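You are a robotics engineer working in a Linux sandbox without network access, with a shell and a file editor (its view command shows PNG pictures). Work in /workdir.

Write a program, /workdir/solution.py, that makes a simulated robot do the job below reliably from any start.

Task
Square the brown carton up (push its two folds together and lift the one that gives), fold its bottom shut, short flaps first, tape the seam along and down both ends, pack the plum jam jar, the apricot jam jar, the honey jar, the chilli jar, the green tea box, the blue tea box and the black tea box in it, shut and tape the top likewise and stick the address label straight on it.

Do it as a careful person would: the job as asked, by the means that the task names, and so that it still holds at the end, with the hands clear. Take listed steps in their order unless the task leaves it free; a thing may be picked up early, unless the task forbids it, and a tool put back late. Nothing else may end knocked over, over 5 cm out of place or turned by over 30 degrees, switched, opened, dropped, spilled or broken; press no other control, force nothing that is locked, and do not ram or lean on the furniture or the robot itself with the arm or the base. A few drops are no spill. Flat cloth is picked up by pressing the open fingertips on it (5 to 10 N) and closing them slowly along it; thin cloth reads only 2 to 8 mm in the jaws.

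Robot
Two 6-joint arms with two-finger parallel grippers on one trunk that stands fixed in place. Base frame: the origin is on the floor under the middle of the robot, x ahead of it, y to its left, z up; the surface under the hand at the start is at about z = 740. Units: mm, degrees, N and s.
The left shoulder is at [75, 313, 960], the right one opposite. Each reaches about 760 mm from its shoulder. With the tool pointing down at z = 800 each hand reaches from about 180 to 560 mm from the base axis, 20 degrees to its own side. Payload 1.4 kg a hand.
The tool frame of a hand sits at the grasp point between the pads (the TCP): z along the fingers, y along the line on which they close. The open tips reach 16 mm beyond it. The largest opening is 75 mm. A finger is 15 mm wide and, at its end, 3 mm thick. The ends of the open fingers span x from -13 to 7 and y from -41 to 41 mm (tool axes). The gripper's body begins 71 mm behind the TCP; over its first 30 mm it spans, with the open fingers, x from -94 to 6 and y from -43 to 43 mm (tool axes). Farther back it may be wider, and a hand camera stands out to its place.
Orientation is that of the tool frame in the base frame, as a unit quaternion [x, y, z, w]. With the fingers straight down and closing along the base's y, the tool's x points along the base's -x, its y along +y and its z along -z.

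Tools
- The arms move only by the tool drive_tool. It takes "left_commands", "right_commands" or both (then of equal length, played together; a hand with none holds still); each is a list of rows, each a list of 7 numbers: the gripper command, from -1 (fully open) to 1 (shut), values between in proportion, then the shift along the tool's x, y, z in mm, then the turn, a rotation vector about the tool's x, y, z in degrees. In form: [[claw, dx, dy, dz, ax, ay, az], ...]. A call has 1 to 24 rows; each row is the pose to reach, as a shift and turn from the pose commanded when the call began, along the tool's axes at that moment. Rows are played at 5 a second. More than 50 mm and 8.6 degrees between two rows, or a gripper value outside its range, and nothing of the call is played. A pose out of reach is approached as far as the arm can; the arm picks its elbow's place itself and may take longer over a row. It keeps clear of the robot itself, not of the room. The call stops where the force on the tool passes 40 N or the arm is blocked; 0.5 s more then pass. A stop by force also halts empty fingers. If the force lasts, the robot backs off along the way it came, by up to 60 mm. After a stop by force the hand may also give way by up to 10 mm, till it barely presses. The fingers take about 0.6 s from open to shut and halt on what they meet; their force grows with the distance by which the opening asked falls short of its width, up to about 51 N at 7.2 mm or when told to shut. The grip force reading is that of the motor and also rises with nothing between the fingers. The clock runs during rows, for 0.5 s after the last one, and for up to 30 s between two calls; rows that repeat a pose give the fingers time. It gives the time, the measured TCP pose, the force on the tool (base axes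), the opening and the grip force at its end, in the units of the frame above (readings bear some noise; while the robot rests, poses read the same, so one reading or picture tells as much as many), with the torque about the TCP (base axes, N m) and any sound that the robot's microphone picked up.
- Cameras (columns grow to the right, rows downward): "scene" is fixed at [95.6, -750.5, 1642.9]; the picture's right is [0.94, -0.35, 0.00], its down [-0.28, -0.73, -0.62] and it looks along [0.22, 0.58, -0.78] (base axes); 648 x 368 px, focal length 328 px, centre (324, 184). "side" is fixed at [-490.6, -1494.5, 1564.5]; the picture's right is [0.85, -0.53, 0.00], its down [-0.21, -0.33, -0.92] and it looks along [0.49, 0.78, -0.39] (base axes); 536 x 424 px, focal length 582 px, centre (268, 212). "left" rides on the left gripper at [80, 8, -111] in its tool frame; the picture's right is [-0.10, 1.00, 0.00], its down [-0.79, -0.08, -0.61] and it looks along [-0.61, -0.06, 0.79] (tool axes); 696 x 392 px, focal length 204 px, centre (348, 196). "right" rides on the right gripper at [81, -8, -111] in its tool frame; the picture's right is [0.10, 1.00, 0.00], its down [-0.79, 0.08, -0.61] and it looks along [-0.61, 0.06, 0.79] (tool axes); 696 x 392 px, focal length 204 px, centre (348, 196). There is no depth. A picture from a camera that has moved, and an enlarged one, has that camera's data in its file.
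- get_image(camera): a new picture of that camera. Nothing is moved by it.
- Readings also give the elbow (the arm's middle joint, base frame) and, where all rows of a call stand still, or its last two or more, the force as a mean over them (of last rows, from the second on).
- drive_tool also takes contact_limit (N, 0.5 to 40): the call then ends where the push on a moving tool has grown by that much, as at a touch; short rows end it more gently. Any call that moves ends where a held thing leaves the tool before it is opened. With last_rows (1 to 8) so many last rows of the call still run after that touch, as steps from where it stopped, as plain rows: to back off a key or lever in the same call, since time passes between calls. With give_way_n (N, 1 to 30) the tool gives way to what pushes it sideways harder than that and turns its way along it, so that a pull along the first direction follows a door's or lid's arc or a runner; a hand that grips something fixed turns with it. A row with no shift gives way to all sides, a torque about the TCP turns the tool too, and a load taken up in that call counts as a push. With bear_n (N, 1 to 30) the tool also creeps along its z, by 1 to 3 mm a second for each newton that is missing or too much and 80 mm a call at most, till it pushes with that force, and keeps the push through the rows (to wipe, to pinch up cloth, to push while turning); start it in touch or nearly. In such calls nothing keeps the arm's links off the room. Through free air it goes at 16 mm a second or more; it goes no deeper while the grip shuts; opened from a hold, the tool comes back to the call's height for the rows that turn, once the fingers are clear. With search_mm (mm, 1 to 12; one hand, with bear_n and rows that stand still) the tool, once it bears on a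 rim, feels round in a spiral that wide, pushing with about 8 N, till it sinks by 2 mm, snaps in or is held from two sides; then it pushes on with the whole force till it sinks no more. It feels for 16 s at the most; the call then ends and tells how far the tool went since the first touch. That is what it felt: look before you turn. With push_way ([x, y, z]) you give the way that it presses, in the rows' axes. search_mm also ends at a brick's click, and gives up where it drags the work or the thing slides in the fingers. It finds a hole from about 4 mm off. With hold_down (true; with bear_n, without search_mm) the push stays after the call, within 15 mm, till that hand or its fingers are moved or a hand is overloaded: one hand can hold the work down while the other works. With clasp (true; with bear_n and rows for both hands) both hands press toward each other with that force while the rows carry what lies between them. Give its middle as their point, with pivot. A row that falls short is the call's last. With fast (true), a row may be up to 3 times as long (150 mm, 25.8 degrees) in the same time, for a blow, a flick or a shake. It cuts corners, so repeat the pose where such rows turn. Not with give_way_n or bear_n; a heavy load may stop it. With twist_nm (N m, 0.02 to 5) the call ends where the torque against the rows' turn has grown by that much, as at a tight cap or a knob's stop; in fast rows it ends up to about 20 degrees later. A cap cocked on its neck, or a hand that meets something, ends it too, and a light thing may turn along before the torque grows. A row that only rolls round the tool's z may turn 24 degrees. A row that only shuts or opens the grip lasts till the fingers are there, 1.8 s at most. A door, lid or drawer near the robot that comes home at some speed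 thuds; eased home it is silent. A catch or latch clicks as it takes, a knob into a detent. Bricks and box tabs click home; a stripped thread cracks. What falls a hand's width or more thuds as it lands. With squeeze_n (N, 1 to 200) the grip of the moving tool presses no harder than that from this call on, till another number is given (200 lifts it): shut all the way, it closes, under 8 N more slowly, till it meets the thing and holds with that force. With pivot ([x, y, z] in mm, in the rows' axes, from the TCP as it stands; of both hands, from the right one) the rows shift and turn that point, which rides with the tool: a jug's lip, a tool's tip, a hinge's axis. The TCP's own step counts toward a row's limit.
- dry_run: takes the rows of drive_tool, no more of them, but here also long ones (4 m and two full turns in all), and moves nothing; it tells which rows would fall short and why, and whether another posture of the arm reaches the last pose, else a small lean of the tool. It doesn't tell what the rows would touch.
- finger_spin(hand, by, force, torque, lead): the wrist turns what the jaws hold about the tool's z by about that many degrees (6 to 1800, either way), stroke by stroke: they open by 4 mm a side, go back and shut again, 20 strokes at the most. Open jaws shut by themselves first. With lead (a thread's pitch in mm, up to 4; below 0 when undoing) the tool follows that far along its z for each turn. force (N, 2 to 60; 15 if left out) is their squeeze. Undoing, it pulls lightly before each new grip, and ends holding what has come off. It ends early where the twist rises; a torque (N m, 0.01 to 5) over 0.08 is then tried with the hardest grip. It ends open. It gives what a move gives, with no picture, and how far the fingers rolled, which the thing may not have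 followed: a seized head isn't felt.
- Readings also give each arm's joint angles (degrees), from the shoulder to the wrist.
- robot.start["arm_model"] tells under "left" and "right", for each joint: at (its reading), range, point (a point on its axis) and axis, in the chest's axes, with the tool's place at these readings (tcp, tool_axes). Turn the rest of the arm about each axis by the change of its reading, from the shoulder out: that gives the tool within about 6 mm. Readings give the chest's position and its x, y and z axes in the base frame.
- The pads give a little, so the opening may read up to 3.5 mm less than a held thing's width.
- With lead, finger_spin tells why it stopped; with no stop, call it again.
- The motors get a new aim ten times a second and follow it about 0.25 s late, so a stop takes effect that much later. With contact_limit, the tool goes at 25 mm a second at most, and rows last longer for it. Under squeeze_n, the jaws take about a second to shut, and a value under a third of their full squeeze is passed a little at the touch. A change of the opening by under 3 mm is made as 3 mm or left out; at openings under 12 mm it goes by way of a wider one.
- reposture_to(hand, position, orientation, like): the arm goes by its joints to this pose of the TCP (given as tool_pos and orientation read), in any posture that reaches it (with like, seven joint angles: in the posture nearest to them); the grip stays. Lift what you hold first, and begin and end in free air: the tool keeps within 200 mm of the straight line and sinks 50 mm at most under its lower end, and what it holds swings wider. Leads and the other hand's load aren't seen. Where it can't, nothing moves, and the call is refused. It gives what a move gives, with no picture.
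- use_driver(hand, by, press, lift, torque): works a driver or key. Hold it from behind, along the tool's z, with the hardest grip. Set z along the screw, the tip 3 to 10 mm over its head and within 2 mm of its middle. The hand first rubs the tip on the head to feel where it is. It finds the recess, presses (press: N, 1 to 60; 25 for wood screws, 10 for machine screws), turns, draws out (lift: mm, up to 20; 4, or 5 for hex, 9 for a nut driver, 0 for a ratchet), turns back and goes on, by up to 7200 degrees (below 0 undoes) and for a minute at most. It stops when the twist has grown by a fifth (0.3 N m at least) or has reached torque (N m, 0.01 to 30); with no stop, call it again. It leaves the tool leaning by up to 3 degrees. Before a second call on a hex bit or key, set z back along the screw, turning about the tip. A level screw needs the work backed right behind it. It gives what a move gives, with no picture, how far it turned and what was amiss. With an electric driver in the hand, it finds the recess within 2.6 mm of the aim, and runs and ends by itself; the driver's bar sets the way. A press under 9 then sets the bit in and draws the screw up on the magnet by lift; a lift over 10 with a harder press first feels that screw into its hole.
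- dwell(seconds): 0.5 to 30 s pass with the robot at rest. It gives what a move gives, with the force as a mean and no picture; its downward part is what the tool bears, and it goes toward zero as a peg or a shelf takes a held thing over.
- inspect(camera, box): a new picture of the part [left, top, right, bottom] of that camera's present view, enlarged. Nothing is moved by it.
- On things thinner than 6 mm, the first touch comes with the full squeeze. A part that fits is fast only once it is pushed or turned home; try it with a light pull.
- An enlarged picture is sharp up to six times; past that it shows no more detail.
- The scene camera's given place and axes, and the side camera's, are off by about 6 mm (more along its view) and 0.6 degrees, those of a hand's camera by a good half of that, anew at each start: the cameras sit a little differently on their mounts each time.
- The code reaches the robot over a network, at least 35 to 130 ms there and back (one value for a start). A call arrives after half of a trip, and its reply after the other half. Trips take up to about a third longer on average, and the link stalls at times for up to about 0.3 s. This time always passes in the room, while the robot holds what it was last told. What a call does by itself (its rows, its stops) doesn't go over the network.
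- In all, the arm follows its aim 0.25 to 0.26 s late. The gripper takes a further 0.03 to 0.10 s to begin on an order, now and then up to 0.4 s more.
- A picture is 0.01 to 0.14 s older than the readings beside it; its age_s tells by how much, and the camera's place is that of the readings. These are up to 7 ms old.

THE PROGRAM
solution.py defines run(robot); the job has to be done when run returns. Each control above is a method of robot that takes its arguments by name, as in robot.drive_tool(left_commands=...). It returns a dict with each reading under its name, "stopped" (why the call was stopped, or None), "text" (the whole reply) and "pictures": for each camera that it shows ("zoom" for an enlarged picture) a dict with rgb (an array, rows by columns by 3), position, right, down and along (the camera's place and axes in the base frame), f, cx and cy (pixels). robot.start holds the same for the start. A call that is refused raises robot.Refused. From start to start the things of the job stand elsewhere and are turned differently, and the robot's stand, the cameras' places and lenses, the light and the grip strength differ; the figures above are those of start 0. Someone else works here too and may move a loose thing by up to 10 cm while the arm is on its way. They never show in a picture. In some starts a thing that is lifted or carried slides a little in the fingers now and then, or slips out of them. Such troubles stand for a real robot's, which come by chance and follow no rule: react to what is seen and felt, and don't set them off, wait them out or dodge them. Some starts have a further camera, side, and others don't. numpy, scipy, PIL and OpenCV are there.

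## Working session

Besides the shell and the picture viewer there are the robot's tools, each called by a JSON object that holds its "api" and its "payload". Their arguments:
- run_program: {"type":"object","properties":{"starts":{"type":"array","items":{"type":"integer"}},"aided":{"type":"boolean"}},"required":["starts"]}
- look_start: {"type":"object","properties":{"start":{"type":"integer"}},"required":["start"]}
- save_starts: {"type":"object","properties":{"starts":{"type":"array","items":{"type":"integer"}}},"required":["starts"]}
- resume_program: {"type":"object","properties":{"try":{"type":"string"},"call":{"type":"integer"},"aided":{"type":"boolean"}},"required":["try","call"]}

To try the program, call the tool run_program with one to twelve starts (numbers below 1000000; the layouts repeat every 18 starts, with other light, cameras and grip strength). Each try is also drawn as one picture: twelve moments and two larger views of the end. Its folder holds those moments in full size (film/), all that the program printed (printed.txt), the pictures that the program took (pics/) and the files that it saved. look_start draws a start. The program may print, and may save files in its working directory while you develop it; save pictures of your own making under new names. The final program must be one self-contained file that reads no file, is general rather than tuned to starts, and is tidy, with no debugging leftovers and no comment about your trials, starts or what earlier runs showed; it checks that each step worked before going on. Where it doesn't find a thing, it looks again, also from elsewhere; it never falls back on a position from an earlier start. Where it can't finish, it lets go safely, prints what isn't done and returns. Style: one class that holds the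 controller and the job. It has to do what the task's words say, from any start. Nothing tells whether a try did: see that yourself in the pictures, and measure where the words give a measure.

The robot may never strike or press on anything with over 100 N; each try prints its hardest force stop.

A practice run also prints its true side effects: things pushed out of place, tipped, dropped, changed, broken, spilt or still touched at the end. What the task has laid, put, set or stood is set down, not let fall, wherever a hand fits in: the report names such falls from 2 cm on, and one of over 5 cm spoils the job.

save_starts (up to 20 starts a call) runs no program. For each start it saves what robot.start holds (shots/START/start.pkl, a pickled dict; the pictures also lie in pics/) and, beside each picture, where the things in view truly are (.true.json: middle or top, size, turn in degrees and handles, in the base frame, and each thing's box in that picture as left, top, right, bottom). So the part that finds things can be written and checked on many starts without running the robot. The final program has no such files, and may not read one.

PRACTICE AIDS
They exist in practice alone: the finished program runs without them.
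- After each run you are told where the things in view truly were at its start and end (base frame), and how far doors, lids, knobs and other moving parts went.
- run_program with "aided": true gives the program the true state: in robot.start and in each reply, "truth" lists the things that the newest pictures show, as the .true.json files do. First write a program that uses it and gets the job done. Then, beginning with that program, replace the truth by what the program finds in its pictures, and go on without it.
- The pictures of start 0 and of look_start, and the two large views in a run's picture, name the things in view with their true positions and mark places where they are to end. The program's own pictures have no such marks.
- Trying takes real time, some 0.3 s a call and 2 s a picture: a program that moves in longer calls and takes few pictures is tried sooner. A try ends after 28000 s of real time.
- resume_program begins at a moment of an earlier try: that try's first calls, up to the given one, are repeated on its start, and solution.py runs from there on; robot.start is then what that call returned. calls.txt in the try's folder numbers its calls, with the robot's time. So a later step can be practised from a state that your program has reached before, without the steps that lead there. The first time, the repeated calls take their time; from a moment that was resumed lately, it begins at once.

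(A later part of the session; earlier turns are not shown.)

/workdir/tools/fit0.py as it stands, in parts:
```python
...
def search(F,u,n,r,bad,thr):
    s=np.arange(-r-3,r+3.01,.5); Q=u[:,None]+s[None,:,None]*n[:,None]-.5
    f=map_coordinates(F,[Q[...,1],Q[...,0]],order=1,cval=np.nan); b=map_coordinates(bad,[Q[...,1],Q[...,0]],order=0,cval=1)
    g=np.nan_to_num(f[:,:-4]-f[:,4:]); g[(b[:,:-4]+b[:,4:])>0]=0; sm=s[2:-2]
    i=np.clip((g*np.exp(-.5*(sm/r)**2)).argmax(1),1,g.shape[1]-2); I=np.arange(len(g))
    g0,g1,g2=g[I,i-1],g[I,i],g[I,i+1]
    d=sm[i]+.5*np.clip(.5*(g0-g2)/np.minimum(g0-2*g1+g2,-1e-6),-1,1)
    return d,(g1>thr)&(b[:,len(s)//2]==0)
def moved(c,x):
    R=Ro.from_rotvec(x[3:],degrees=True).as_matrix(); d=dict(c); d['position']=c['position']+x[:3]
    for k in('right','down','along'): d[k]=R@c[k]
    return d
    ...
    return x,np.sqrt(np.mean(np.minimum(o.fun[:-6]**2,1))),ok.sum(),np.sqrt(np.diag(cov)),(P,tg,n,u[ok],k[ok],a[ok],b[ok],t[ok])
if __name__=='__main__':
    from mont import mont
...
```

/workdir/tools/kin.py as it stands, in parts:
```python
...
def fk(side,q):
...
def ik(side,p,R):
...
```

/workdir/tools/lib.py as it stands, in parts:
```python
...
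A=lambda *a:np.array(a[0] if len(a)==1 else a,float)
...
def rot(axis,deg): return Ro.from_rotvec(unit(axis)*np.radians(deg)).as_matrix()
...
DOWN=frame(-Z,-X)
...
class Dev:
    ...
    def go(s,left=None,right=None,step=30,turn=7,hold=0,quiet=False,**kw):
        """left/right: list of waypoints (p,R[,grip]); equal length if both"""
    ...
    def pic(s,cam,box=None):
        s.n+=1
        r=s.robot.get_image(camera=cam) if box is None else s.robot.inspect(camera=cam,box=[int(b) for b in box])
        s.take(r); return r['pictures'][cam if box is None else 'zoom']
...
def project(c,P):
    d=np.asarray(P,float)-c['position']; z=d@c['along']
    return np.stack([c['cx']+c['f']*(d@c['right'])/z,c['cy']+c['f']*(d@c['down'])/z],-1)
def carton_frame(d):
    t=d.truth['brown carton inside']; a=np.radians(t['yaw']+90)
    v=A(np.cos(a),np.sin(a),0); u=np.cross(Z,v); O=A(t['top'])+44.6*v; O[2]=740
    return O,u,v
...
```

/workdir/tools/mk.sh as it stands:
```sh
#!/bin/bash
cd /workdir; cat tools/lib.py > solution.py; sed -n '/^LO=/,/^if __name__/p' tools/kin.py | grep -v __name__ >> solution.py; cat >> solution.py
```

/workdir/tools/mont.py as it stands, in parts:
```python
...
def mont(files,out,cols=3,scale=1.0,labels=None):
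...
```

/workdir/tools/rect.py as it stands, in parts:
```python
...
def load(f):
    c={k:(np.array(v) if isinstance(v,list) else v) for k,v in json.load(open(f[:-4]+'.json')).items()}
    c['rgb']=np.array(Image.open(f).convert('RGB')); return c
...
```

View /workdir/view/a.png

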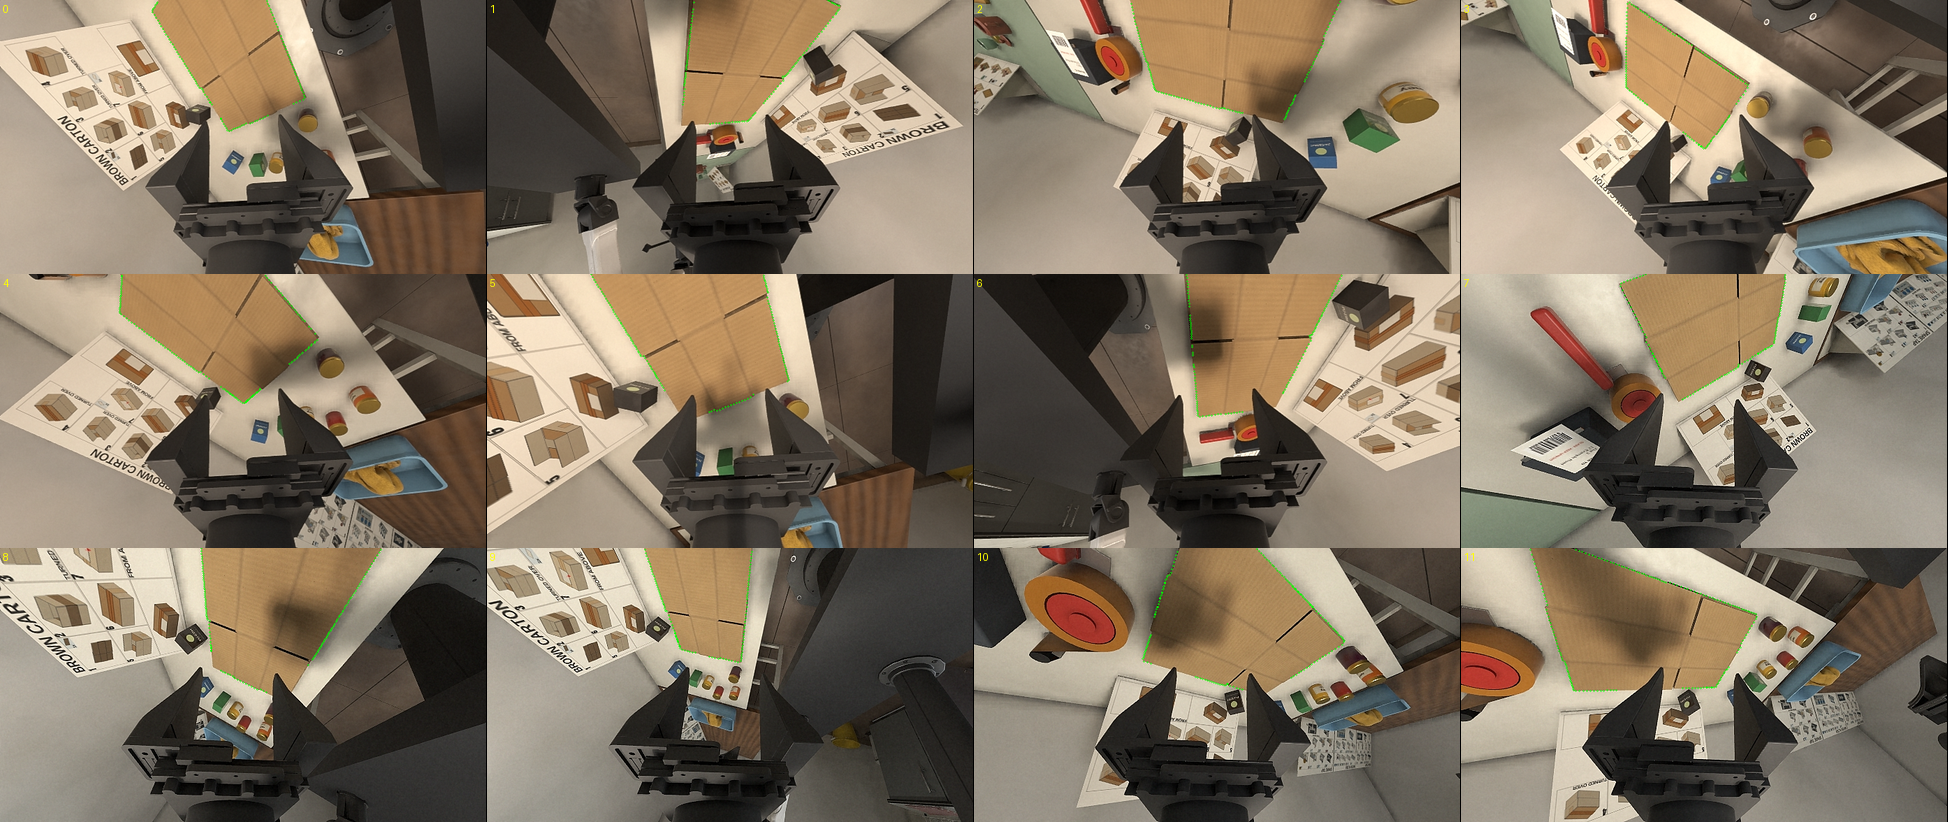

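```bash
cd /workdir; cat > tools/fit1.py <<'E'
from fit0 import *
def chain(side,q):
    p,R,(sh,el,wr,W)=fk(side,q); return p,R
def grav(q):
    q=np.radians(q); t=q[1]+q[2]+q[3]
    a=264*np.sin(q[1]); b=-60*np.cos(q[1]+q[2])+245*np.sin(q[1]+q[2]); c=np.sin(t)*(74+60*np.sin(q[4]))
    return np.array([0,(a*3+b*1.8+c*1.2)/1000,(b*1.8+c*1.2)/1000,c*1.2/200,np.cos(t)*np.cos(q[4]),0])
D={}
for s in(11,13,15):
    out,O,u,v,_,_=pickle.load(open(f'runs/007_start{s}/cal.pkl','rb')); res=pickle.load(open(f'view/fit{s}.pkl','rb'))
    for h in('left','right'):
        V=[(o,r) for o,r in zip(out,res) if o['h']==h and r[1]<.5]
        def pose(o,x):
            dq=x[:6]+x[12:18]*grav(o['q'])+x[18:24]*np.sign(o['qc']-o['q0'])
            p0,R0=chain(h,o['q']); p,R=chain(h,o['q']+dq); return p0,R0,p,R
        def cam(o,x):
            p0,R0,p,R=pose(o,x)
            c=dict(o['cam']); Rm=Ro.from_rotvec(x[9:12],degrees=True).as_matrix()
            c['position']=p+R@(R0.T@(c['position']-p0)+x[6:9])
            for k in('right','down','along'): c[k]=R@Rm@R0.T@c[k]
            return c
        for name,idx in(('off',range(6)),('off+cam',range(12)),('+grav',range(18)),('+back',range(24))):
            idx=list(idx); sd=np.r_[[3]*6,[4]*3,[.6]*3,[2]*6,[1]*6][idx]
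            def f(y):
                x=np.zeros(24);x[idx]=y
                return np.concatenate([((project(cam(o,x),r[4][0][::4])-r[4][1][::4])*r[4][2][::4]).sum(1) for o,r in V]+[y/sd])
            o=least_squares(f,np.zeros(len(idx)),loss='soft_l1',f_scale=.5)
            print(s,h,name,round(np.sqrt(np.mean(o.fun**2)),2),o.x)
        x=o.x
        E=np.array([np.r_[pose(o,x)[2]-pose(o,x)[0],Ro.from_matrix(pose(o,x)[3]@pose(o,x)[1].T).as_rotvec(degrees=True)] for o,r in V]); print('   tcp err',E.mean(0),E.std(0))
E
cd tools; ln -sfn ../runs runs; cd ..; python3 tools/fit1.py; rm tools/runs
```

```text
11 left off 3.16 [-1.38 -1.71  2.09  0.65 -1.12 -0.03]
11 left off+cam 2.01 [ -1.32   1.35   0.8   -0.35  -1.3    0.25   3.97 -10.24 -16.55  -1.29   0.18   0.19]
11 left +grav 1.83 [ -1.21   3.76   5.29   0.92  -1.2    0.16   8.75  -7.74 -13.37  -0.8   -0.47   0.17   0.    -1.46 -14.43   2.91  -0.85   0.  ]
11 left +back 1.43 [ -1.21   3.32   0.89   1.13  -1.43   0.15   6.44  -7.26 -14.99  -1.04  -0.1    0.06   0.    -0.63  -5.74   1.69  -0.9    0.    -0.39  -0.13   0.12  -0.1   -0.29  -0.52]
   tcp err [ 5.19  1.68 -7.73  0.37  2.69  1.08] [1.31 1.36 2.15 0.61 0.41 0.53]
11 right off 3.13 [-1.57  2.46 -2.51  3.12 -1.04  1.7 ]
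11 right off+cam 2.33 [-1.91  2.07 -0.17  1.15 -1.49  0.83 -2.38  0.11 -6.91 -0.13 -0.33  0.05]
11 right +grav 2.09 [-1.28  3.19 -6.47  1.55 -1.28  1.21 -2.72 -1.23 -8.04  0.11 -0.5   0.07 -0.   -0.57 11.29 -0.66  0.41  0.  ]
11 right +back 1.6 [-1.24  3.68 -5.59  1.81 -1.09  1.3  -0.61 -1.33 -9.73 -0.02 -0.61  0.16 -0.    0.08  7.69 -0.    0.55 -0.   -0.33 -0.01  0.16 -0.01 -0.22 -0.61]
   tcp err [  4.1   -1.49 -11.18  -1.01   3.86  -2.42] [2.11 2.22 3.55 0.87 0.46 0.56]
13 left off 4.4 [-0.65 -6.55 10.03 -8.17 -1.08 -1.8 ]
13 left off+cam 2.33 [ -0.21  -0.78   4.98  -7.22  -1.68  -1.22   7.84  -4.02 -24.68  -1.25  -0.23   0.1 ]
13 left +grav 2.05 [  0.27  -3.8   11.37  -7.28  -1.43  -0.66   1.36  -1.96 -17.18  -1.18   0.26   0.02  -0.     1.23 -10.65   1.76  -1.72   0.  ]
13 left +back 1.38 [ -0.46  -5.19   9.26  -6.34  -1.62  -1.23   6.39  -3.93 -12.17  -1.25  -0.25   0.17   0.     2.02  -6.49   1.36   0.07  -0.     0.23   0.65   0.51  -0.15  -0.48  -0.58]
   tcp err [-1.89 -0.73 -4.09 -2.46 -2.79 -1.21] [4.5  3.27 3.5  1.11 1.38 0.67]
13 right off 2.41 [ 1.21 -4.23  7.01 -7.01  1.64 -1.06]
13 right off+cam 1.82 [  1.29  -0.64   3.57  -6.11   1.37  -0.55   6.27   4.34 -11.68   0.79  -0.41  -0.05]
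13 right +grav 1.8 [ 1.12 -1.    2.95 -5.7   1.13 -0.68  4.88  6.45 -9.61  1.04 -0.17 -0.06 -0.   -0.07  1.37 -0.7  -0.68  0.  ]
13 right +back 1.17 [ 1.06 -1.73  5.   -5.68  1.25 -0.95  6.61  5.67 -7.22  0.87 -0.24 -0.16 -0.    0.56 -3.02  0.22 -0.21 -0.   -0.   -0.09 -0.04 -0.15 -0.16 -0.75]
   tcp err [ 4.61  7.5  -5.12  0.74 -3.64  1.4 ] [2.37 2.44 2.65 1.03 0.53 0.64]
15 left off 1.7 [-1.23  2.46 -2.92  4.44 -0.46 -3.89]
15 left off+cam 1.64 [-1.53  1.54 -1.78  3.84 -0.79 -3.97 -2.59 -3.42  1.43 -0.6   0.39  0.09]
15 left +grav 1.3 [-1.38  3.61 -5.54  4.58 -0.67 -4.05  1.25 -4.53  1.89 -0.74  0.01  0.06  0.   -1.8   5.11 -0.12 -0.25  0.  ]
15 left +back 1.04 [-1.5   3.78 -6.63  4.73 -0.88 -4.19  0.08 -5.27  0.43 -0.92  0.14  0.05  0.   -1.56  6.73 -0.22  0.05  0.   -0.21 -0.02  0.07 -0.05 -0.24 -0.22]
   tcp err [ 1.48 10.28 -3.41  2.23  2.6  -2.54] [3.37 1.83 2.69 1.37 0.56 0.33]
15 right off 1.98 [-0.35 -0.68  0.52 -0.14 -1.27  3.78]
15 right off+cam 1.04 [-0.39  0.58  0.41 -1.19 -0.86  3.78  4.82  5.14 -7.82 -0.06 -0.34  0.02]
15 right +grav 0.95 [-0.47 -1.04  1.23 -0.92 -0.9   3.7   3.99  4.96 -1.66 -0.12 -0.27 -0.02 -0.    0.59 -0.82  0.65 -0.98  0.  ]
15 right +back 0.82 [-0.47 -1.76  3.6  -1.22 -0.8   3.49  4.73  4.44  0.61 -0.34 -0.25 -0.   -0.    0.94 -5.23  2.13 -1.31  0.   -0.08 -0.02  0.01 -0.08 -0.01 -0.33]
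   tcp err [-2.02 -0.6   2.15  1.67  0.7  -3.52] [1.59 1.45 1.12 0.64 0.42 0.36]
```

```bash
cd /workdir; cat > tools/fit2.py <<'E'
from fit0 import *
from kin import ik
for s in(15,13):
    out,O,u,v,_,_=pickle.load(open(f'runs/007_start{s}/cal.pkl','rb')); res=pickle.load(open(f'view/fit{s}.pkl','rb'))
    for o,(x,e,n,sd,dat) in zip(out,res):
        if sd[:3].max()>2.6: continue
        p,R=o['pose']; Q=Ro.from_rotvec(x[3:],degrees=True).as_matrix(); c=o['cam']['position']
        p2=c+x[:3]+Q@(p-c); 
        print(s,o['h'][0],round(e,2),o['q'].round(),'dq',ik(o['h'],p2,Q@R)[0]-o['q'],'dp',(p2-p).round(1),'sg',np.sign(o['qc']-o['q0']).astype(int),o['cam']['age_s'])
E
python3 tools/fit2.py | cut -c1-200
```

```text
15 r 0.46 [25. 20. 96. 52. 80. 58.] dq [ 0.43 -1.53  1.44 -1.46 -0.13  4.11] dp [-0.3  5.   4.6] sg [ 1  1  1 -1  1  1] 0.035
15 r 0.37 [30. 23. 82. 62. 73. 14.] dq [ 0.42 -2.6   3.68 -2.6  -0.11  4.65] dp [-7.4  3.   1.8] sg [ 1  1  1 -1 -1 -1] 0.029
15 r 0.25 [ 30.  23.  79.  55.  94. -28.] dq [-0.22 -3.24  5.08 -3.1  -0.88  3.73] dp [-10.3  -1.4  -1.8] sg [ 1  1  1 -1  1 -1] 0.029
13 r 0.5 [32. 24. 89. 53. 82. 64.] dq [ 2.54 -2.87  4.33 -4.96  2.81 -0.2 ] dp [-6.5  7.8 -0.9] sg [ 1  1  1 -1  1  1] 0.109
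13 r 0.39 [36. 28. 75. 62. 74. 20.] dq [ 2.32 -3.42  5.48 -5.89  3.27  0.55] dp [-5.3  6.5 -3. ] sg [ 1  1  1 -1 -1 -1] 0.098
```

```bash
cd /workdir; tools/mk.sh <<'E'
def run(robot):
    d=Dev(robot); O,u,v=carton_frame(d); C=O-85*u
    rng=np.random.default_rng(2); out=[]
    park={'left':(A(250,520,1000),DOWN,1),'right':(A(250,-520,1000),DOWN,1)}
    d.go(**park,quiet=True)
    K=np.array([C+a*205*u+b*137*v for a in(1,-1) for b in(1,-1)])
    for h,s in(('left',1),('right',-1)):
        k=0
        while k<18:
            R=rot(X,rng.uniform(-45,45))@rot(Y,rng.uniform(-50,25))@rot(Z,rng.uniform(-130,130))@DOWN
            cam=C+A(rng.uniform(-300,100),rng.uniform(-200,200)+s*100,rng.uniform(240,480))
            p=cam-R@A(80,0,-111)
            if p[2]<900 or p[0]<230 or p[0]>C[0]+60: continue
            c=dict(position=cam,right=R@Y,down=R@A(-.79,0,-.61),along=R@A(-.61,0,.79),f=204,cx=348,cy=196)
            U=project(c,K)
            if (U<8).any() or (U>[688,384]).any() or ((abs(U[:,0]-348)<115)&(U[:,1]>235)).any() or ((K-cam)@c['along']<50).any(): continue
            q,m=ik(h,p,R)
            if m<6 or abs(q[5])>100: continue
            q0,_=ik(h,*d.cmd[h]); wp=[fk(h,q0+(q-q0)*t)[:2] for t in np.linspace(0,1,7)[1:]]
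            if min(w[0][2] for w in wp)<890: continue
            d.go(**{h:wp},step=45,turn=8.4,quiet=True,hold=3); k+=1
            if d.r['stopped']: print(d.r['stopped'])
            qa=np.delete(d.r[h+'_joint angles'],2)
            c=d.pic(h)
            out.append(dict(h=h,qc=q,q0=q0,qa=qa,q=np.delete(d.r[h+'_joint angles'],2),pose=d.pose(h),cam=c,F=d.r[h+'_wrist_force']))
        q,_=ik(h,*park[h][:2]);q0,_=ik(h,*d.cmd[h])
        d.go(**{h:[fk(h,q0+(q-q0)*t)[:2] for t in np.linspace(0,1,7)[1:]]},step=45,turn=8.4,quiet=True)
    pickle.dump((out,O,u,v,None,None),open('cal.pkl','wb'))
    print(' '*2500)
E
```

```text
(no output)
```

{"api": "run_program", "payload": {"starts": [13,15], "aided": true}}

```text
start 13: the program ran to its end; ended at 133 s after 75 calls; force stops 0; side effects: none; picture: runs/008_start13/film.png
truly, at the start (base frame, mm): brown carton middle [463.0, 120.0, 742.0], turned -90.0 degrees; plum jam jar middle [370.0, 307.0, 771.0], turned 166.0 degrees; brown carton inside top [418.0, 120.0, 828.0], turned -90.0 degrees; apricot jam jar middle [459.0, 485.0, 771.0], turned -27.0 degrees; honey jar middle [683.0, 284.0, 771.0], turned -160.0 degrees; chilli jar middle [640.0, 175.0, 771.0], turned 151.0 degrees; green tea box middle [649.0, 94.0, 774.0], turned 85.0 degrees; blue tea box middle [625.0, 387.0, 774.0], turned -177.0 degrees; black tea box middle [533.0, 327.0, 774.0], turned 30.0 degrees; address label middle [513.0, -405.0, 815.0], turned -90.0 degrees; brown carton back bottom flap middle [369.0, -50.0, 752.0], turned to 0.0 degrees (shut 90.0, open 0.0); brown carton right bottom flap middle [373.0, -85.0, 745.0], turned to -0.0 degrees (shut 90.0, open 0.0); brown carton front bottom flap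 middle [369.0, 120.0, 742.0], turned to 0.0 degrees (shut 90.0, open 0.0); brown carton back wall middle [463.0, -50.0, 752.0], turned to 178.0 degrees (shut 90.0, open 0.0); brown carton left bottom flap middle [373.0, 155.0, 749.0], turned to 0.0 degrees (shut 90.0, open 0.0); brown carton right wall middle [463.0, -85.0, 745.0], turned to 2.0 degrees (shut 90.0, open 0.0)
truly, at the end (base frame, mm): plum jam jar middle [370.0, 307.0, 771.0], turned 166.0 degrees; brown carton inside top [418.0, 120.0, 828.0], turned -90.0 degrees; apricot jam jar middle [459.0, 485.0, 771.0], turned -27.0 degrees; honey jar middle [683.0, 284.0, 771.0], turned -160.0 degrees; chilli jar middle [640.0, 175.0, 771.0], turned 151.0 degrees; green tea box middle [649.0, 94.0, 774.0], turned 85.0 degrees; blue tea box middle [625.0, 387.0, 774.0], turned -177.0 degrees; black tea box middle [533.0, 327.0, 774.0], turned 30.0 degrees; address label middle [513.0, -405.0, 815.0], turned -90.0 degrees; yellow t-shirt middle [468.0, 743.0, 777.0], its own corners (two of the hem, then the upper outer ends) [[473.0, 664.0, 746.0], [465.0, 736.0, 746.0], [567.0, 792.0, 746.0], [391.0, 688.0, 746.0]], the middle of its top edge [491.0, 827.0, 750.0], 21% lying open; washing basket middle [478.0, 740.0, 780.0], turned 0.0 degrees; label feeder middle [539.0, -405.0, 777.0], turned -90.0 degrees; red tape gun middle [477.0, -261.0, 769.0], turned 0.0 degrees
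truly, parts that move: brown carton back bottom flap turns from 90 (shut) to 0 (open) degrees: 0 at the start, 0 to 0 on the way, 0 at the end; brown carton right bottom flap turns from 90 (shut) to 0 (open) degrees: -0 at the start, -0 to -0 on the way, -0 at the end; brown carton front bottom flap turns from 90 (shut) to 0 (open) degrees: 0 at the start, 0 to 0 on the way, 0 at the end; brown carton back wall turns from 90 (shut) to 0 (open) degrees: 178 at the start, 178 to 178 on the way, 178 at the end; brown carton left bottom flap turns from 90 (shut) to 0 (open) degrees: 0 at the start, 0 to 0 on the way, 0 at the end; brown carton right wall turns from 90 (shut) to 0 (open) degrees: 2 at the start, 2 to 2 on the way, 2 at the end; brown carton left wall turns from 90 (shut) to 0 (open) degrees: 2 at the start, 2 to 2 on the way, 2 at the end; brown carton left top flap turns from 90 (shut) to 0 (open) degrees: 0 at the start, 0 to 0 on the way, 0 at the end

start 15: the program ran to its end; ended at 130 s after 75 calls; force stops 0; side effects: none; picture: runs/008_start15/film.png
truly, at the start (base frame, mm): brown carton middle [463.0, 70.0, 742.0], turned -90.0 degrees; plum jam jar middle [343.0, 237.0, 771.0], turned -158.0 degrees; brown carton inside top [418.0, 70.0, 828.0], turned -90.0 degrees; apricot jam jar middle [340.0, 377.0, 771.0], turned 73.0 degrees; honey jar middle [478.0, 342.0, 771.0], turned -95.0 degrees; chilli jar middle [429.0, 412.0, 771.0], turned 163.0 degrees; green tea box middle [541.0, 331.0, 774.0], turned 80.0 degrees; blue tea box middle [631.0, 294.0, 774.0], turned 121.0 degrees; black tea box middle [644.0, 83.0, 774.0], turned -38.0 degrees; address label middle [513.0, -455.0, 815.0], turned -90.0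 degrees; brown carton back bottom flap middle [369.0, -100.0, 752.0], turned to 0.0 degrees (shut 90.0, open 0.0); brown carton front bottom flap middle [369.0, 70.0, 742.0], turned to 0.0 degrees (shut 90.0, open 0.0); brown carton right bottom flap middle [373.0, -135.0, 745.0], turned to -0.0 degrees (shut 90.0, open 0.0); brown carton left bottom flap middle [373.0, 105.0, 749.0], turned to 0.0 degrees (shut 90.0, open 0.0); brown carton back wall middle [463.0, -100.0, 752.0], turned to 178.0 degrees (shut 90.0, open 0.0); brown carton right wall middle [463.0, -135.0, 745.0], turned to 2.0 degrees (shut 90.0, open 0.0)
truly, at the end (base frame, mm): plum jam jar middle [343.0, 237.0, 771.0], turned -158.0 degrees; brown carton inside top [418.0, 70.0, 828.0], turned -90.0 degrees; apricot jam jar middle [340.0, 377.0, 771.0], turned 73.0 degrees; honey jar middle [478.0, 342.0, 771.0], turned -95.0 degrees; chilli jar middle [429.0, 412.0, 771.0], turned 163.0 degrees; green tea box middle [541.0, 331.0, 774.0], turned 80.0 degrees; blue tea box middle [631.0, 294.0, 774.0], turned 121.0 degrees; black tea box middle [644.0, 83.0, 774.0], turned -38.0 degrees; address label middle [513.0, -455.0, 815.0], turned -90.0 degrees; yellow t-shirt middle [469.0, 693.0, 777.0], its own corners (two of the hem, then the upper outer ends) [[473.0, 614.0, 746.0], [465.0, 686.0, 746.0], [567.0, 742.0, 746.0], [392.0, 638.0, 746.0]], the middle of its top edge [492.0, 777.0, 750.0], 21% lying open; washing basket middle [478.0, 690.0, 780.0], turned 0.0 degrees; label feeder middle [539.0, -455.0, 777.0], turned -90.0 degrees; red tape gun middle [477.0, -312.0, 769.0], turned 0.0 degrees
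truly, parts that move: brown carton back bottom flap turns from 90 (shut) to 0 (open) degrees: 0 at the start, 0 to 0 on the way, 0 at the end; brown carton front bottom flap turns from 90 (shut) to 0 (open) degrees: 0 at the start, 0 to 0 on the way, 0 at the end; brown carton right bottom flap turns from 90 (shut) to 0 (open) degrees: -0 at the start, -0 to -0 on the way, -0 at the end; brown carton left bottom flap turns from 90 (shut) to 0 (open) degrees: 0 at the start, 0 to 0 on the way, 0 at the end; brown carton back wall turns from 90 (shut) to 0 (open) degrees: 178 at the start, 178 to 178 on the way, 178 at the end; brown carton right wall turns from 90 (shut) to 0 (open) degrees: 2 at the start, 2 to 2 on the way, 2 at the end; brown carton left wall turns from 90 (shut) to 0 (open) degrees: 2 at the start, 2 to 2 on the way, 2 at the end; brown carton left top flap turns from 90 (shut) to 0 (open) degrees: 0 at the start, 0 to 0 on the way, 0 at the end
```

```bash
cd /workdir; sed -i 's/007_start/008_start/; s/in(11,13,15)/in(13,15)/' tools/fit0.py tools/fit1.py tools/fit2.py; sed -i 's/\[\[170,392\].*\[520,392\]\]/[[235,392],[235,250],[285,245],[335,155],[365,155],[415,245],[480,250],[480,392]]/' tools/fit0.py; python3 tools/fit0.py; python3 tools/fit1.py; python3 tools/fit2.py | head -24
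```

```text
13 [0.68 0.55 0.53 0.68 0.55 0.68 0.54 0.68 0.3  0.53 0.72 0.36 0.58 0.54 0.36 0.73 0.54 0.66 0.29 0.4  0.21 0.33 0.33 0.26 0.43 0.33 0.3  0.48 0.69 0.33 0.36 0.35 0.36 0.32 0.34 0.27]
15 [0.66 0.43 0.53 0.45 0.5  0.52 0.62 0.5  0.65 0.23 0.51 0.77 0.48 0.55 0.27 0.25 0.68 0.47 0.35 0.63 0.25 0.33 0.71 0.34 0.29 0.37 0.32 0.29 0.67 0.71 0.35 0.52 0.35 0.36 0.36 0.34]
13 left off 1.73 [ 1.24 -3.34  1.19 -1.02  1.04  0.33]
13 left off+cam 0.79 [ 0.   -1.18 -0.22 -0.16 -1.47 -0.79  1.93 -4.65 -7.76 -2.35 -0.07  0.13]
13 left +grav 0.7 [ 0.01 -4.24  2.77 -1.76 -0.69 -0.85 -1.05 -2.03 -4.62 -1.41 -0.46  0.1  -0.    1.26  0.16 -0.41  0.45  0.  ]
13 left +back 0.49 [-0.07 -5.23  2.72 -1.22 -0.51 -0.96 -1.94 -0.81 -0.99 -0.62 -0.18  0.07 -0.    0.46  0.34 -0.71 -0.05 -0.    0.12  0.6  -0.81 -1.13 -0.15  0.09]
   tcp err [-7.64  2.94  9.1  -1.46 -3.01 -1.04] [2.23 1.13 2.06 0.47 0.22 0.19]
13 right off 2.57 [ 1.29 -1.25  1.76 -3.22  1.33 -0.76]
13 right off+cam 1.31 [ 1.35  0.57 -0.85 -2.17  1.29 -0.82 11.58  3.79 -1.61  0.56 -0.79 -0.2 ]
13 right +grav 1.15 [ 1.33 -1.94  3.91 -3.57  1.4  -0.81  7.95  3.57 -2.15  0.37 -0.43 -0.15 -0.    1.4  -4.87  0.44 -0.07  0.  ]
13 right +back 1.12 [ 1.24 -2.23  2.55 -3.45  1.16 -0.82  8.3   4.49 -0.4   0.69 -0.51 -0.14  0.    1.21 -1.6  -0.04 -0.23  0.   -0.04  0.31  0.24 -0.04 -0.01 -0.1 ]
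   tcp err [ 0.84  6.04  2.41  1.22 -3.19  1.46] [2.09 2.31 3.2  0.83 0.61 0.29]
15 left off 1.95 [-1.55  0.48 -0.3   2.95 -0.57 -4.55]
15 left off+cam 1.31 [-1.4   1.49 -0.84  3.12 -0.69 -4.24 -5.08 -1.43 -5.65 -0.48  0.41  0.12]
15 left +grav 1.01 [-0.98  1.84 -8.23  4.9  -0.35 -3.88 -7.02  0.13  0.12 -0.38  0.52  0.04 -0.   -0.47 11.44  0.35 -0.61  0.  ]
15 left +back 0.81 [ -0.67   4.07 -11.28   4.29   0.03  -3.85   0.56  -1.1   -4.08  -0.34  -0.2    0.11   0.    -1.51  16.33   0.4    0.4    0.    -0.19   0.07  -0.05   0.16  -0.32  -0.33]
   tcp err [ 1.17  6.31 -3.16  3.35  2.69 -2.54] [1.48 1.51 3.6  1.71 0.79 0.29]
15 right off 1.84 [-0.77 -2.89  3.18 -1.61 -1.6   3.13]
15 right off+cam 0.86 [-0.23  0.45 -0.16 -0.73 -0.86  3.81  8.88  5.04 -5.47 -0.01 -0.42 -0.05]
15 right +grav 0.77 [-0.04 -0.39  2.53 -1.14 -0.57  3.92  7.74  4.81 -3.72 -0.11 -0.27 -0.05  0.    0.41 -4.28  0.95 -0.53  0.  ]
15 right +back 0.67 [-0.06 -1.59  2.37 -1.23 -0.6   3.82  7.    4.1  -0.46 -0.16 -0.22 -0.05  0.    0.65 -2.54  1.18 -0.68 -0.   -0.1   0.2   0.11  0.03 -0.1  -0.12]
   tcp err [-3.5   1.1   0.09  2.52  0.42 -2.95] [1.69 1.84 2.72 1.22 0.81 0.49]
15 l 0.45 [32. 22. 91. 43. 69. 46.] dq [-0.8   3.13 -4.48  5.95  0.65 -4.25] dp [ 1.8  9.9 -7. ] sg [ 1  1 -1 -1 -1  1] 0.029
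```

```bash
cd /workdir; python3 - <<'E'
import sys; sys.path.insert(0,'tools')
from fit0 import *; from mont import mont
from PIL import ImageDraw
ims=[]
for s,ks in((13,(0,3,20)),(15,(0,28,24))):
    out,O,u,v,_,_=pickle.load(open(f'runs/008_start{s}/cal.pkl','rb')); res=pickle.load(open(f'view/fit{s}.pkl','rb'))
    for k in ks:
        x,e,n,sd,(P,tg,nn,uu,*_)=res[k]; c=moved(out[k]['cam'],x); U=project(c,P); r=((tg-U)*nn).sum(1)
        im=Image.fromarray(c['rgb']).resize((696*2,392*2),Image.BICUBIC); d=ImageDraw.Draw(im)
        for p,q,m in zip(U,r,nn): d.line([tuple(2*p),tuple(2*p+20*q*m)],fill=(0,255,0))
        ims.append(im); print(x,e,sd)
mont(ims,'view/a.png',2,.7)
E
```

```text
[-23.17  -2.68  -1.99  -0.25  -4.85   0.04] 0.6757871809453501 [1.59 3.12 2.58 0.38 0.35 0.15]
[ -4.97 -25.05  18.86   1.93  -0.71   0.38] 0.6784019192507087 [1.85 4.49 1.99 0.59 0.37 0.15]
[ 0.65  2.05 19.55  0.47 -2.32  0.33] 0.2074845560084804 [9.06 5.31 6.73 0.66 1.21 0.2 ]
[-1.97  1.82  0.8   3.33  0.51 -1.17] 0.6644699633810887 [2.28 3.6  3.14 0.44 0.46 0.19]
[-17.78   7.15  -6.5    2.44  -0.69  -2.03] 0.6716227863090749 [1.52 4.67 1.37 0.51 0.22 0.26]
[-2.18 -6.24 -1.66  3.46  1.11 -2.66] 0.2901965579178477 [11.21  5.03  7.12  0.77  1.51  0.17]
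```

View /workdir/view/a.png

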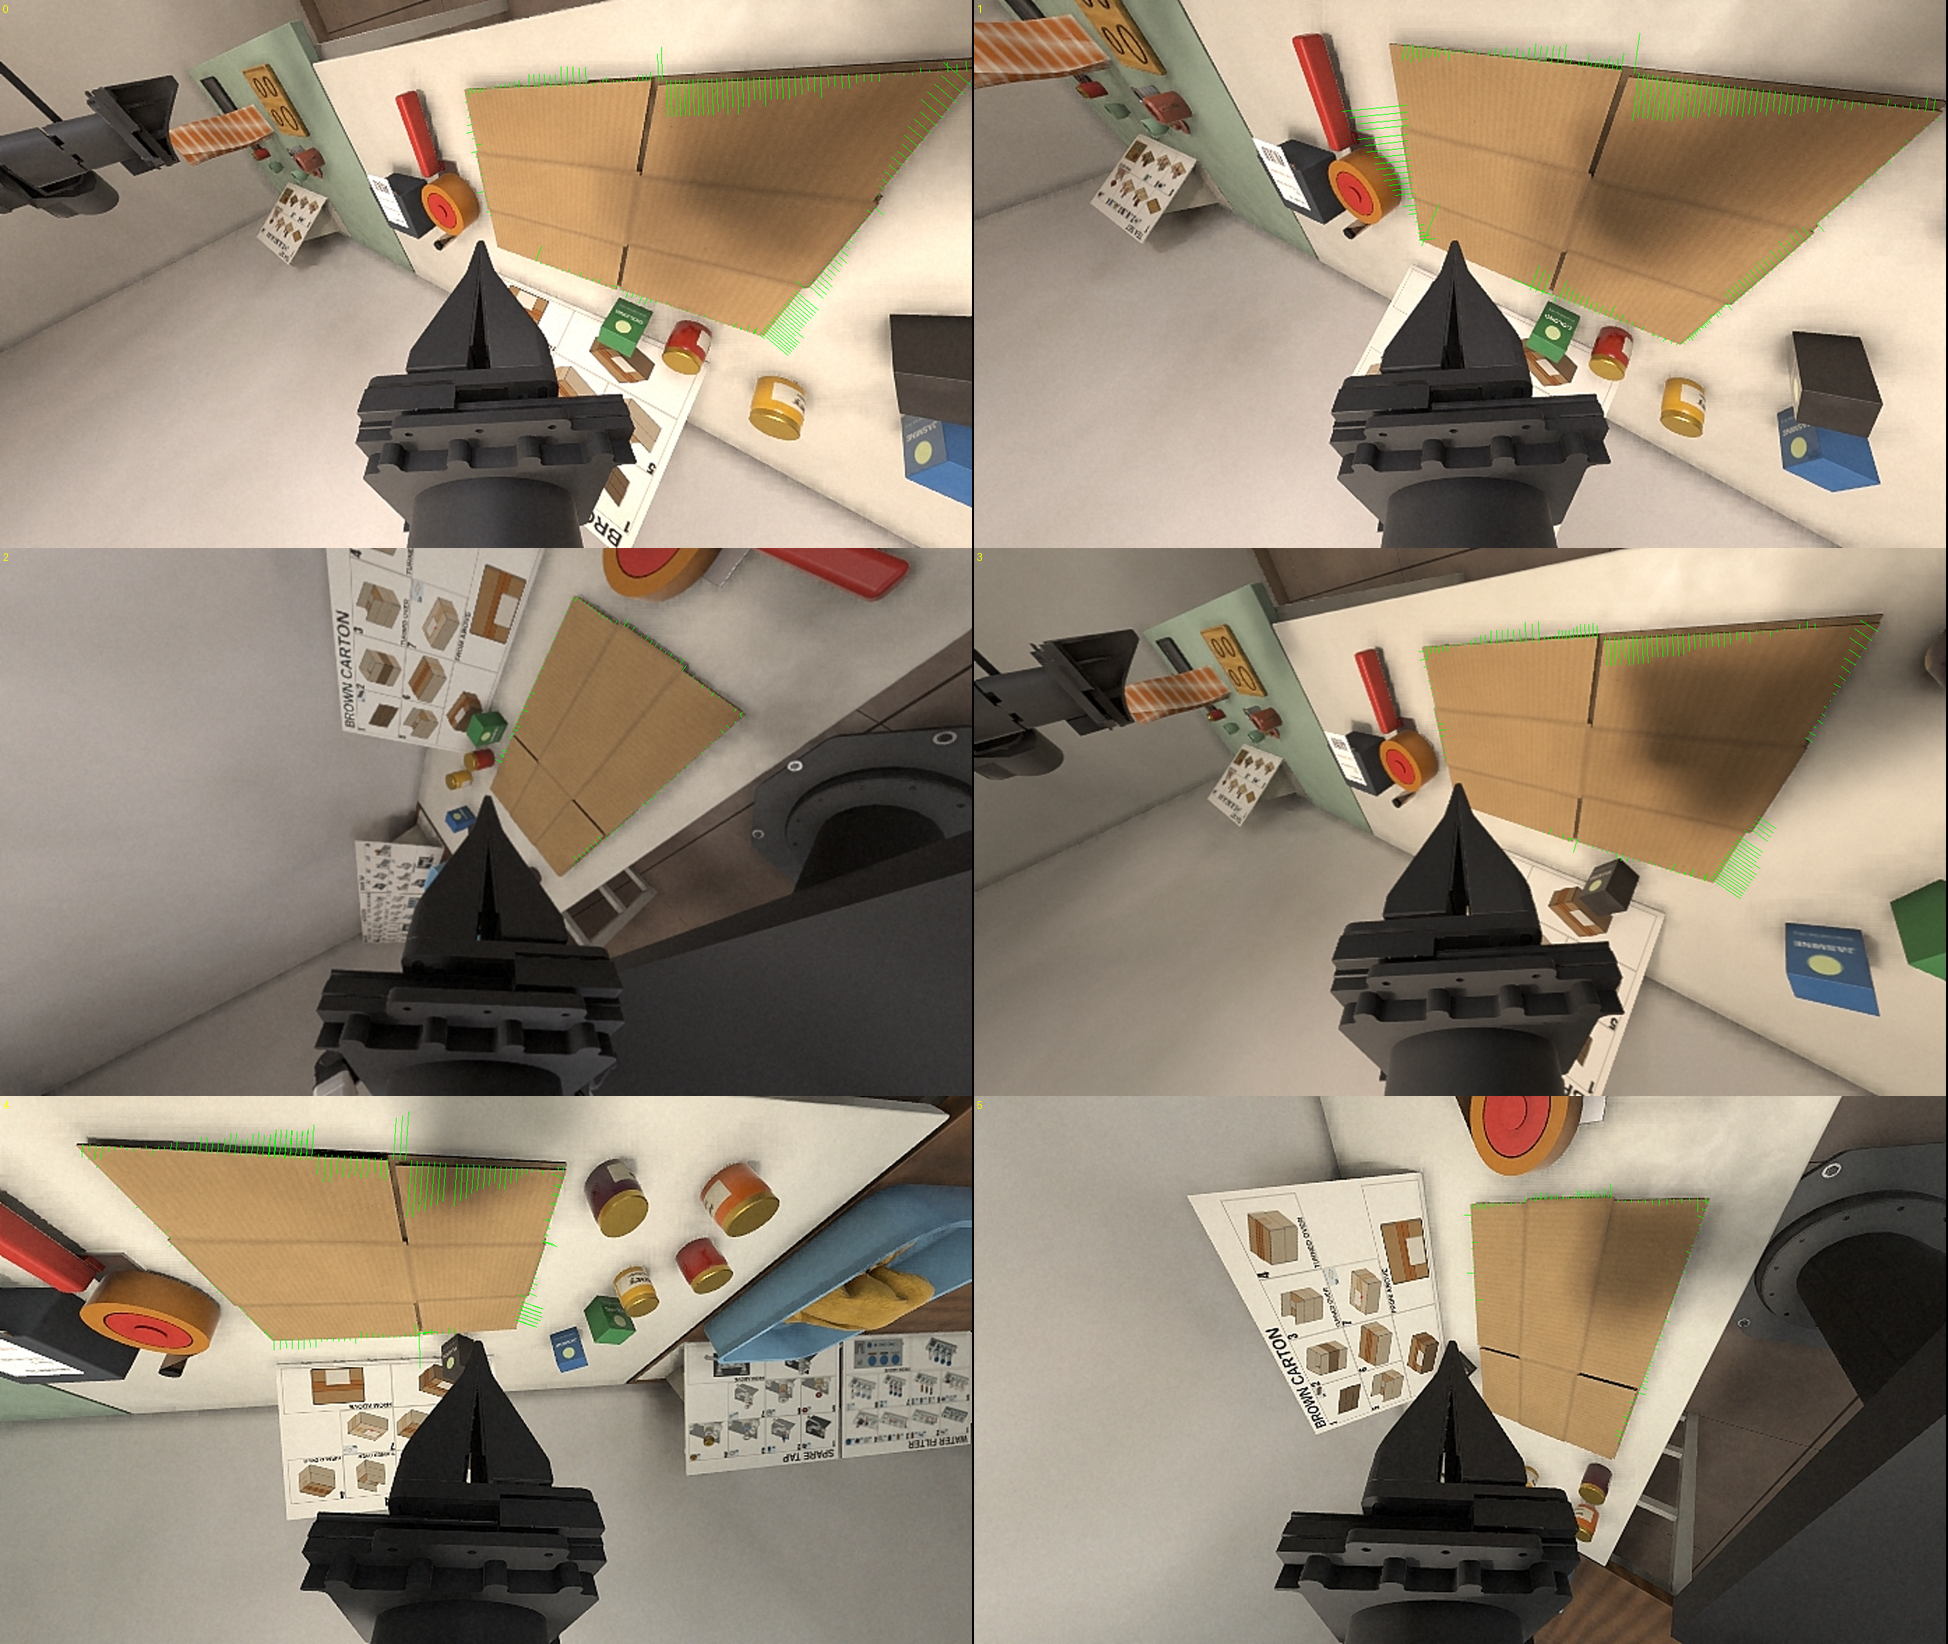

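```bash
cd /workdir; cat > tools/fit3.py <<'E'
from fit0 import *
from kin import ik
G0=np.array([137,132,3,5,47,120,-290,13.5,7.6,3,5.])
def segs(g):
    L,S,il,is_,hw,ul,ur,zr,zl,il2,is2=g; z=lambda u:zr if u<-50 else zr+(u+50)/170*(zl-zr)
    E=[]
    for s in(1,-1):
        for a,b in(((ul-is_,hw+3),(ul-is_,S)),((ul-is_,S),(-50+is2,S)),((-50+is2,S),(-50+is2,hw+6)),((-50-il2,hw+6),(-50-il2,L)),((-50-il2,L),(ur+il,L)),((ur+il,L),(ur+il,hw+6)),((ur,hw),(ur,0)),((ul,0),(ul,hw-3))):
            a,b=[(p[0],s*p[1],z(p[0])) for p in(a,b)]; E.append((a,b) if s>0 else (b,a))
    return np.array(E)
def grav(q):
    q=np.radians(q); t=q[1]+q[2]+q[3]
    a=264*np.sin(q[1]); b=-60*np.cos(q[1]+q[2])+245*np.sin(q[1]+q[2]); c=np.sin(t)*(74+60*np.sin(q[4]))
    return np.array([0,(a*3+b*1.8+c*1.2)/1000,(b*1.8+c*1.2)/1000,c*1.2/200,np.cos(t)*np.cos(q[4]),0])
bad=np.zeros((392,696),np.float32)
def masks(closed):
    b=bad.copy(); cv2.fillPoly(b,[np.array([[235,392],[235,250],[285,245],[335,155],[365,155],[415,245],[480,250],[480,392]] if closed else [[170,392],[170,270],[270,150],[315,150],[315,260],[385,260],[385,150],[425,150],[520,270],[520,392]])],1); return b
def cam(o,x):
    dq=x[:6]+x[12:18]*grav(o['q'])+x[18:24]*np.sign(o['qc']-o['q0'])
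    p0,R0=o['fk']; p,R,_=fk(o['h'],o['q']+dq)
    c=dict(o['cam']); Rm=Ro.from_rotvec(x[9:12],degrees=True).as_matrix()
    c['position']=p+R@(R0.T@(c['position']-p0)+x[6:9])
    for k in('right','down','along'): c[k]=R@Rm@R0.T@c[k]
    return c
def data(s,h):
    V=[]
    for run in('008','007'):
        out,O,u,v,_,_=pickle.load(open(f'runs/{run}_start{s}/cal.pkl','rb')); O[0]=np.round(O[0])
        for o in out:
            if o['h']==h:
                im=o['cam']['rgb'].astype(np.float32); o['F']=cv2.GaussianBlur(im[...,0]-im[...,2],(0,0),.7); o['bad']=masks(run=='008'); o['run']=run
                o['fk']=fk(h,o['q'])[:2]; V.append(o)
    return V,O,np.array([u,v,[0,0,1]])
def assoc(o,c,E,r):
    N=np.maximum(1,(np.linalg.norm(E[:,1]-E[:,0],axis=1)/12).astype(int))
    k=np.repeat(np.arange(len(E)),N); t=np.concatenate([(np.arange(n)+.5)/n for n in N])[:,None]
    P=E[k,0]*(1-t)+E[k,1]*t; U=project(c,P); D=E[k,1]-E[k,0]; D/=np.linalg.norm(D,axis=1)[:,None]
    T=project(c,P+D)-U; n=np.c_[T[:,1],-T[:,0]]; n/=np.linalg.norm(n,axis=1)[:,None]
    n*=np.sign(((project(c,P+np.cross([0,0,1],D))-U)*n).sum(1))[:,None]*SG
    d,ok=search(o['F'],U,n,r,o['bad'],12)
    if r>4: ok&=(k%8!=2)&(k%8!=3)
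    return k[ok],t[ok],(U+d[:,None]*n)[ok],n[ok]
SG=1
if __name__=='__main__':
  for s in(13,15):
    for h in('left','right'):
        V,O,B=data(s,h); V=[o for o in V if o['run']=='008']; x=np.zeros(35)
        SD=np.r_[[3]*6,[4]*3,[.6]*3,[2]*6,[1]*6,[2]*11]
        W=lambda x:O+segs(G0+x[24:])@B
        if s==13 and h=='left':
            E=W(x); D=E[1,1]-E[1,0]; SG=np.sign(np.cross([0,0,1],D)@B[1])
        for r,idx in[(25,range(6)),(18,range(6)),(10,range(12)),(6,range(12)),(4,[*range(12),*range(24,35)]),(2.5,[*range(12),*range(24,35)]),(2.5,[*range(18),*range(24,35)]),(2.5,range(35))]:
            idx=list(idx); Aa=[assoc(o,cam(o,x),W(x),r) for o in V]
            def f(y):
                z=x.copy();z[idx]=y;E=W(z)
                return np.concatenate([((project(cam(o,z),E[k,0]*(1-t)+E[k,1]*t)-tg)*n).sum(1) for o,(k,t,tg,n) in zip(V,Aa)]+[y/SD[idx]])
            o=least_squares(f,x[idx],loss='cauchy',f_scale=r/5,max_nfev=12); x[idx]=o.x
            if r<3: print(s,h,len(o.fun),round(np.sqrt(np.mean(np.minimum(o.fun**2,2))),2),x[:24][[i for i in idx if i<24]])
        print('    geom',G0+x[24:])
E
python3 tools/fit3.py
```

```text
13 left 1876 0.69 [ 0.16  0.18 -0.03 -2.53 -1.22 -1.19  4.72  1.94 -9.97 -0.56 -0.31 -0.03]
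13 left 1883 0.57 [-0.1  -3.89  4.5  -3.32 -1.04 -1.24  0.68  2.16 -9.41 -0.31  0.08 -0.04  0.    1.69 -4.23  0.87 -0.29 -0.  ]
13 left 1884 0.52 [ 0.05 -2.81  5.48 -3.53 -1.11 -1.13  2.03  2.44 -8.56 -0.38 -0.07 -0.07 -0.    1.03 -7.02  1.42 -0.23 -0.   -0.15 -0.06 -0.03 -0.03 -0.09 -0.08]
    geom [ 133.    128.73    2.91    3.36   46.98  118.59 -283.66   24.8    16.92    0.66    5.98]
13 right 1657 0.75 [ 0.48  1.29 -0.5  -2.68  1.14 -1.16  6.93  1.01 -3.16  0.38 -0.35 -0.12]
13 right 1662 0.6 [ 0.32 -1.54  2.26 -3.15  1.34 -1.31  5.71  1.16 -5.62  0.25 -0.24 -0.1   0.    1.42 -2.19 -0.03  0.03  0.  ]
13 right 1669 0.55 [ 0.41 -1.64  0.98 -2.99  1.23 -1.23  4.37  1.3  -1.96  0.29 -0.17 -0.11  0.    1.56  0.29 -0.23 -0.14  0.   -0.09 -0.08 -0.02 -0.02 -0.08  0.01]
    geom [ 133.9   129.93    3.65    2.16   46.96  108.59 -297.34   15.08    9.36   11.54   -4.42]
15 left 1795 0.74 [-1.09  1.02 -1.2   3.61 -0.8  -4.26  4.21  0.78 -4.79 -0.06 -0.13 -0.04]
15 left 1798 0.69 [ -0.86   2.96 -12.91   6.62  -0.91  -4.01   5.97  -0.7   -3.72  -0.46  -0.32   0.03  -0.    -1.23  17.34  -3.13  -0.09   0.  ]
15 left 1816 0.59 [ -0.48   4.01 -13.94   6.81  -0.81  -3.75   5.19   0.24  -2.64  -0.37  -0.39  -0.01   0.    -1.89  17.66  -2.25   0.13   0.    -0.18   0.    -0.04  -0.02  -0.12  -0.15]
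    geom [ 141.7   137.41    2.89    3.49   46.88  116.34 -310.87   13.42    3.88   13.2    -6.23]
15 right 1765 0.56 [-0.18  0.42 -0.13 -0.89 -0.95  3.95  5.05  4.47 -2.53 -0.16 -0.26 -0.01]
15 right 1770 0.51 [-0.17 -0.67  0.55 -0.76 -0.72  3.99  3.96  4.38 -0.86 -0.26 -0.13 -0.02 -0.    0.66 -0.7   0.39 -0.43 -0.  ]
15 right 1773 0.39 [-0.16 -0.76 -0.05 -0.69 -0.83  3.93  3.63  3.89  0.12 -0.25 -0.13 -0.04 -0.    0.69  0.48  0.26 -0.27  0.   -0.14 -0.03 -0.   -0.01 -0.1  -0.06]
    geom [ 135.78  131.65    3.74    2.72   47.    122.92 -286.81   13.92    8.5    -0.45    7.69]
```

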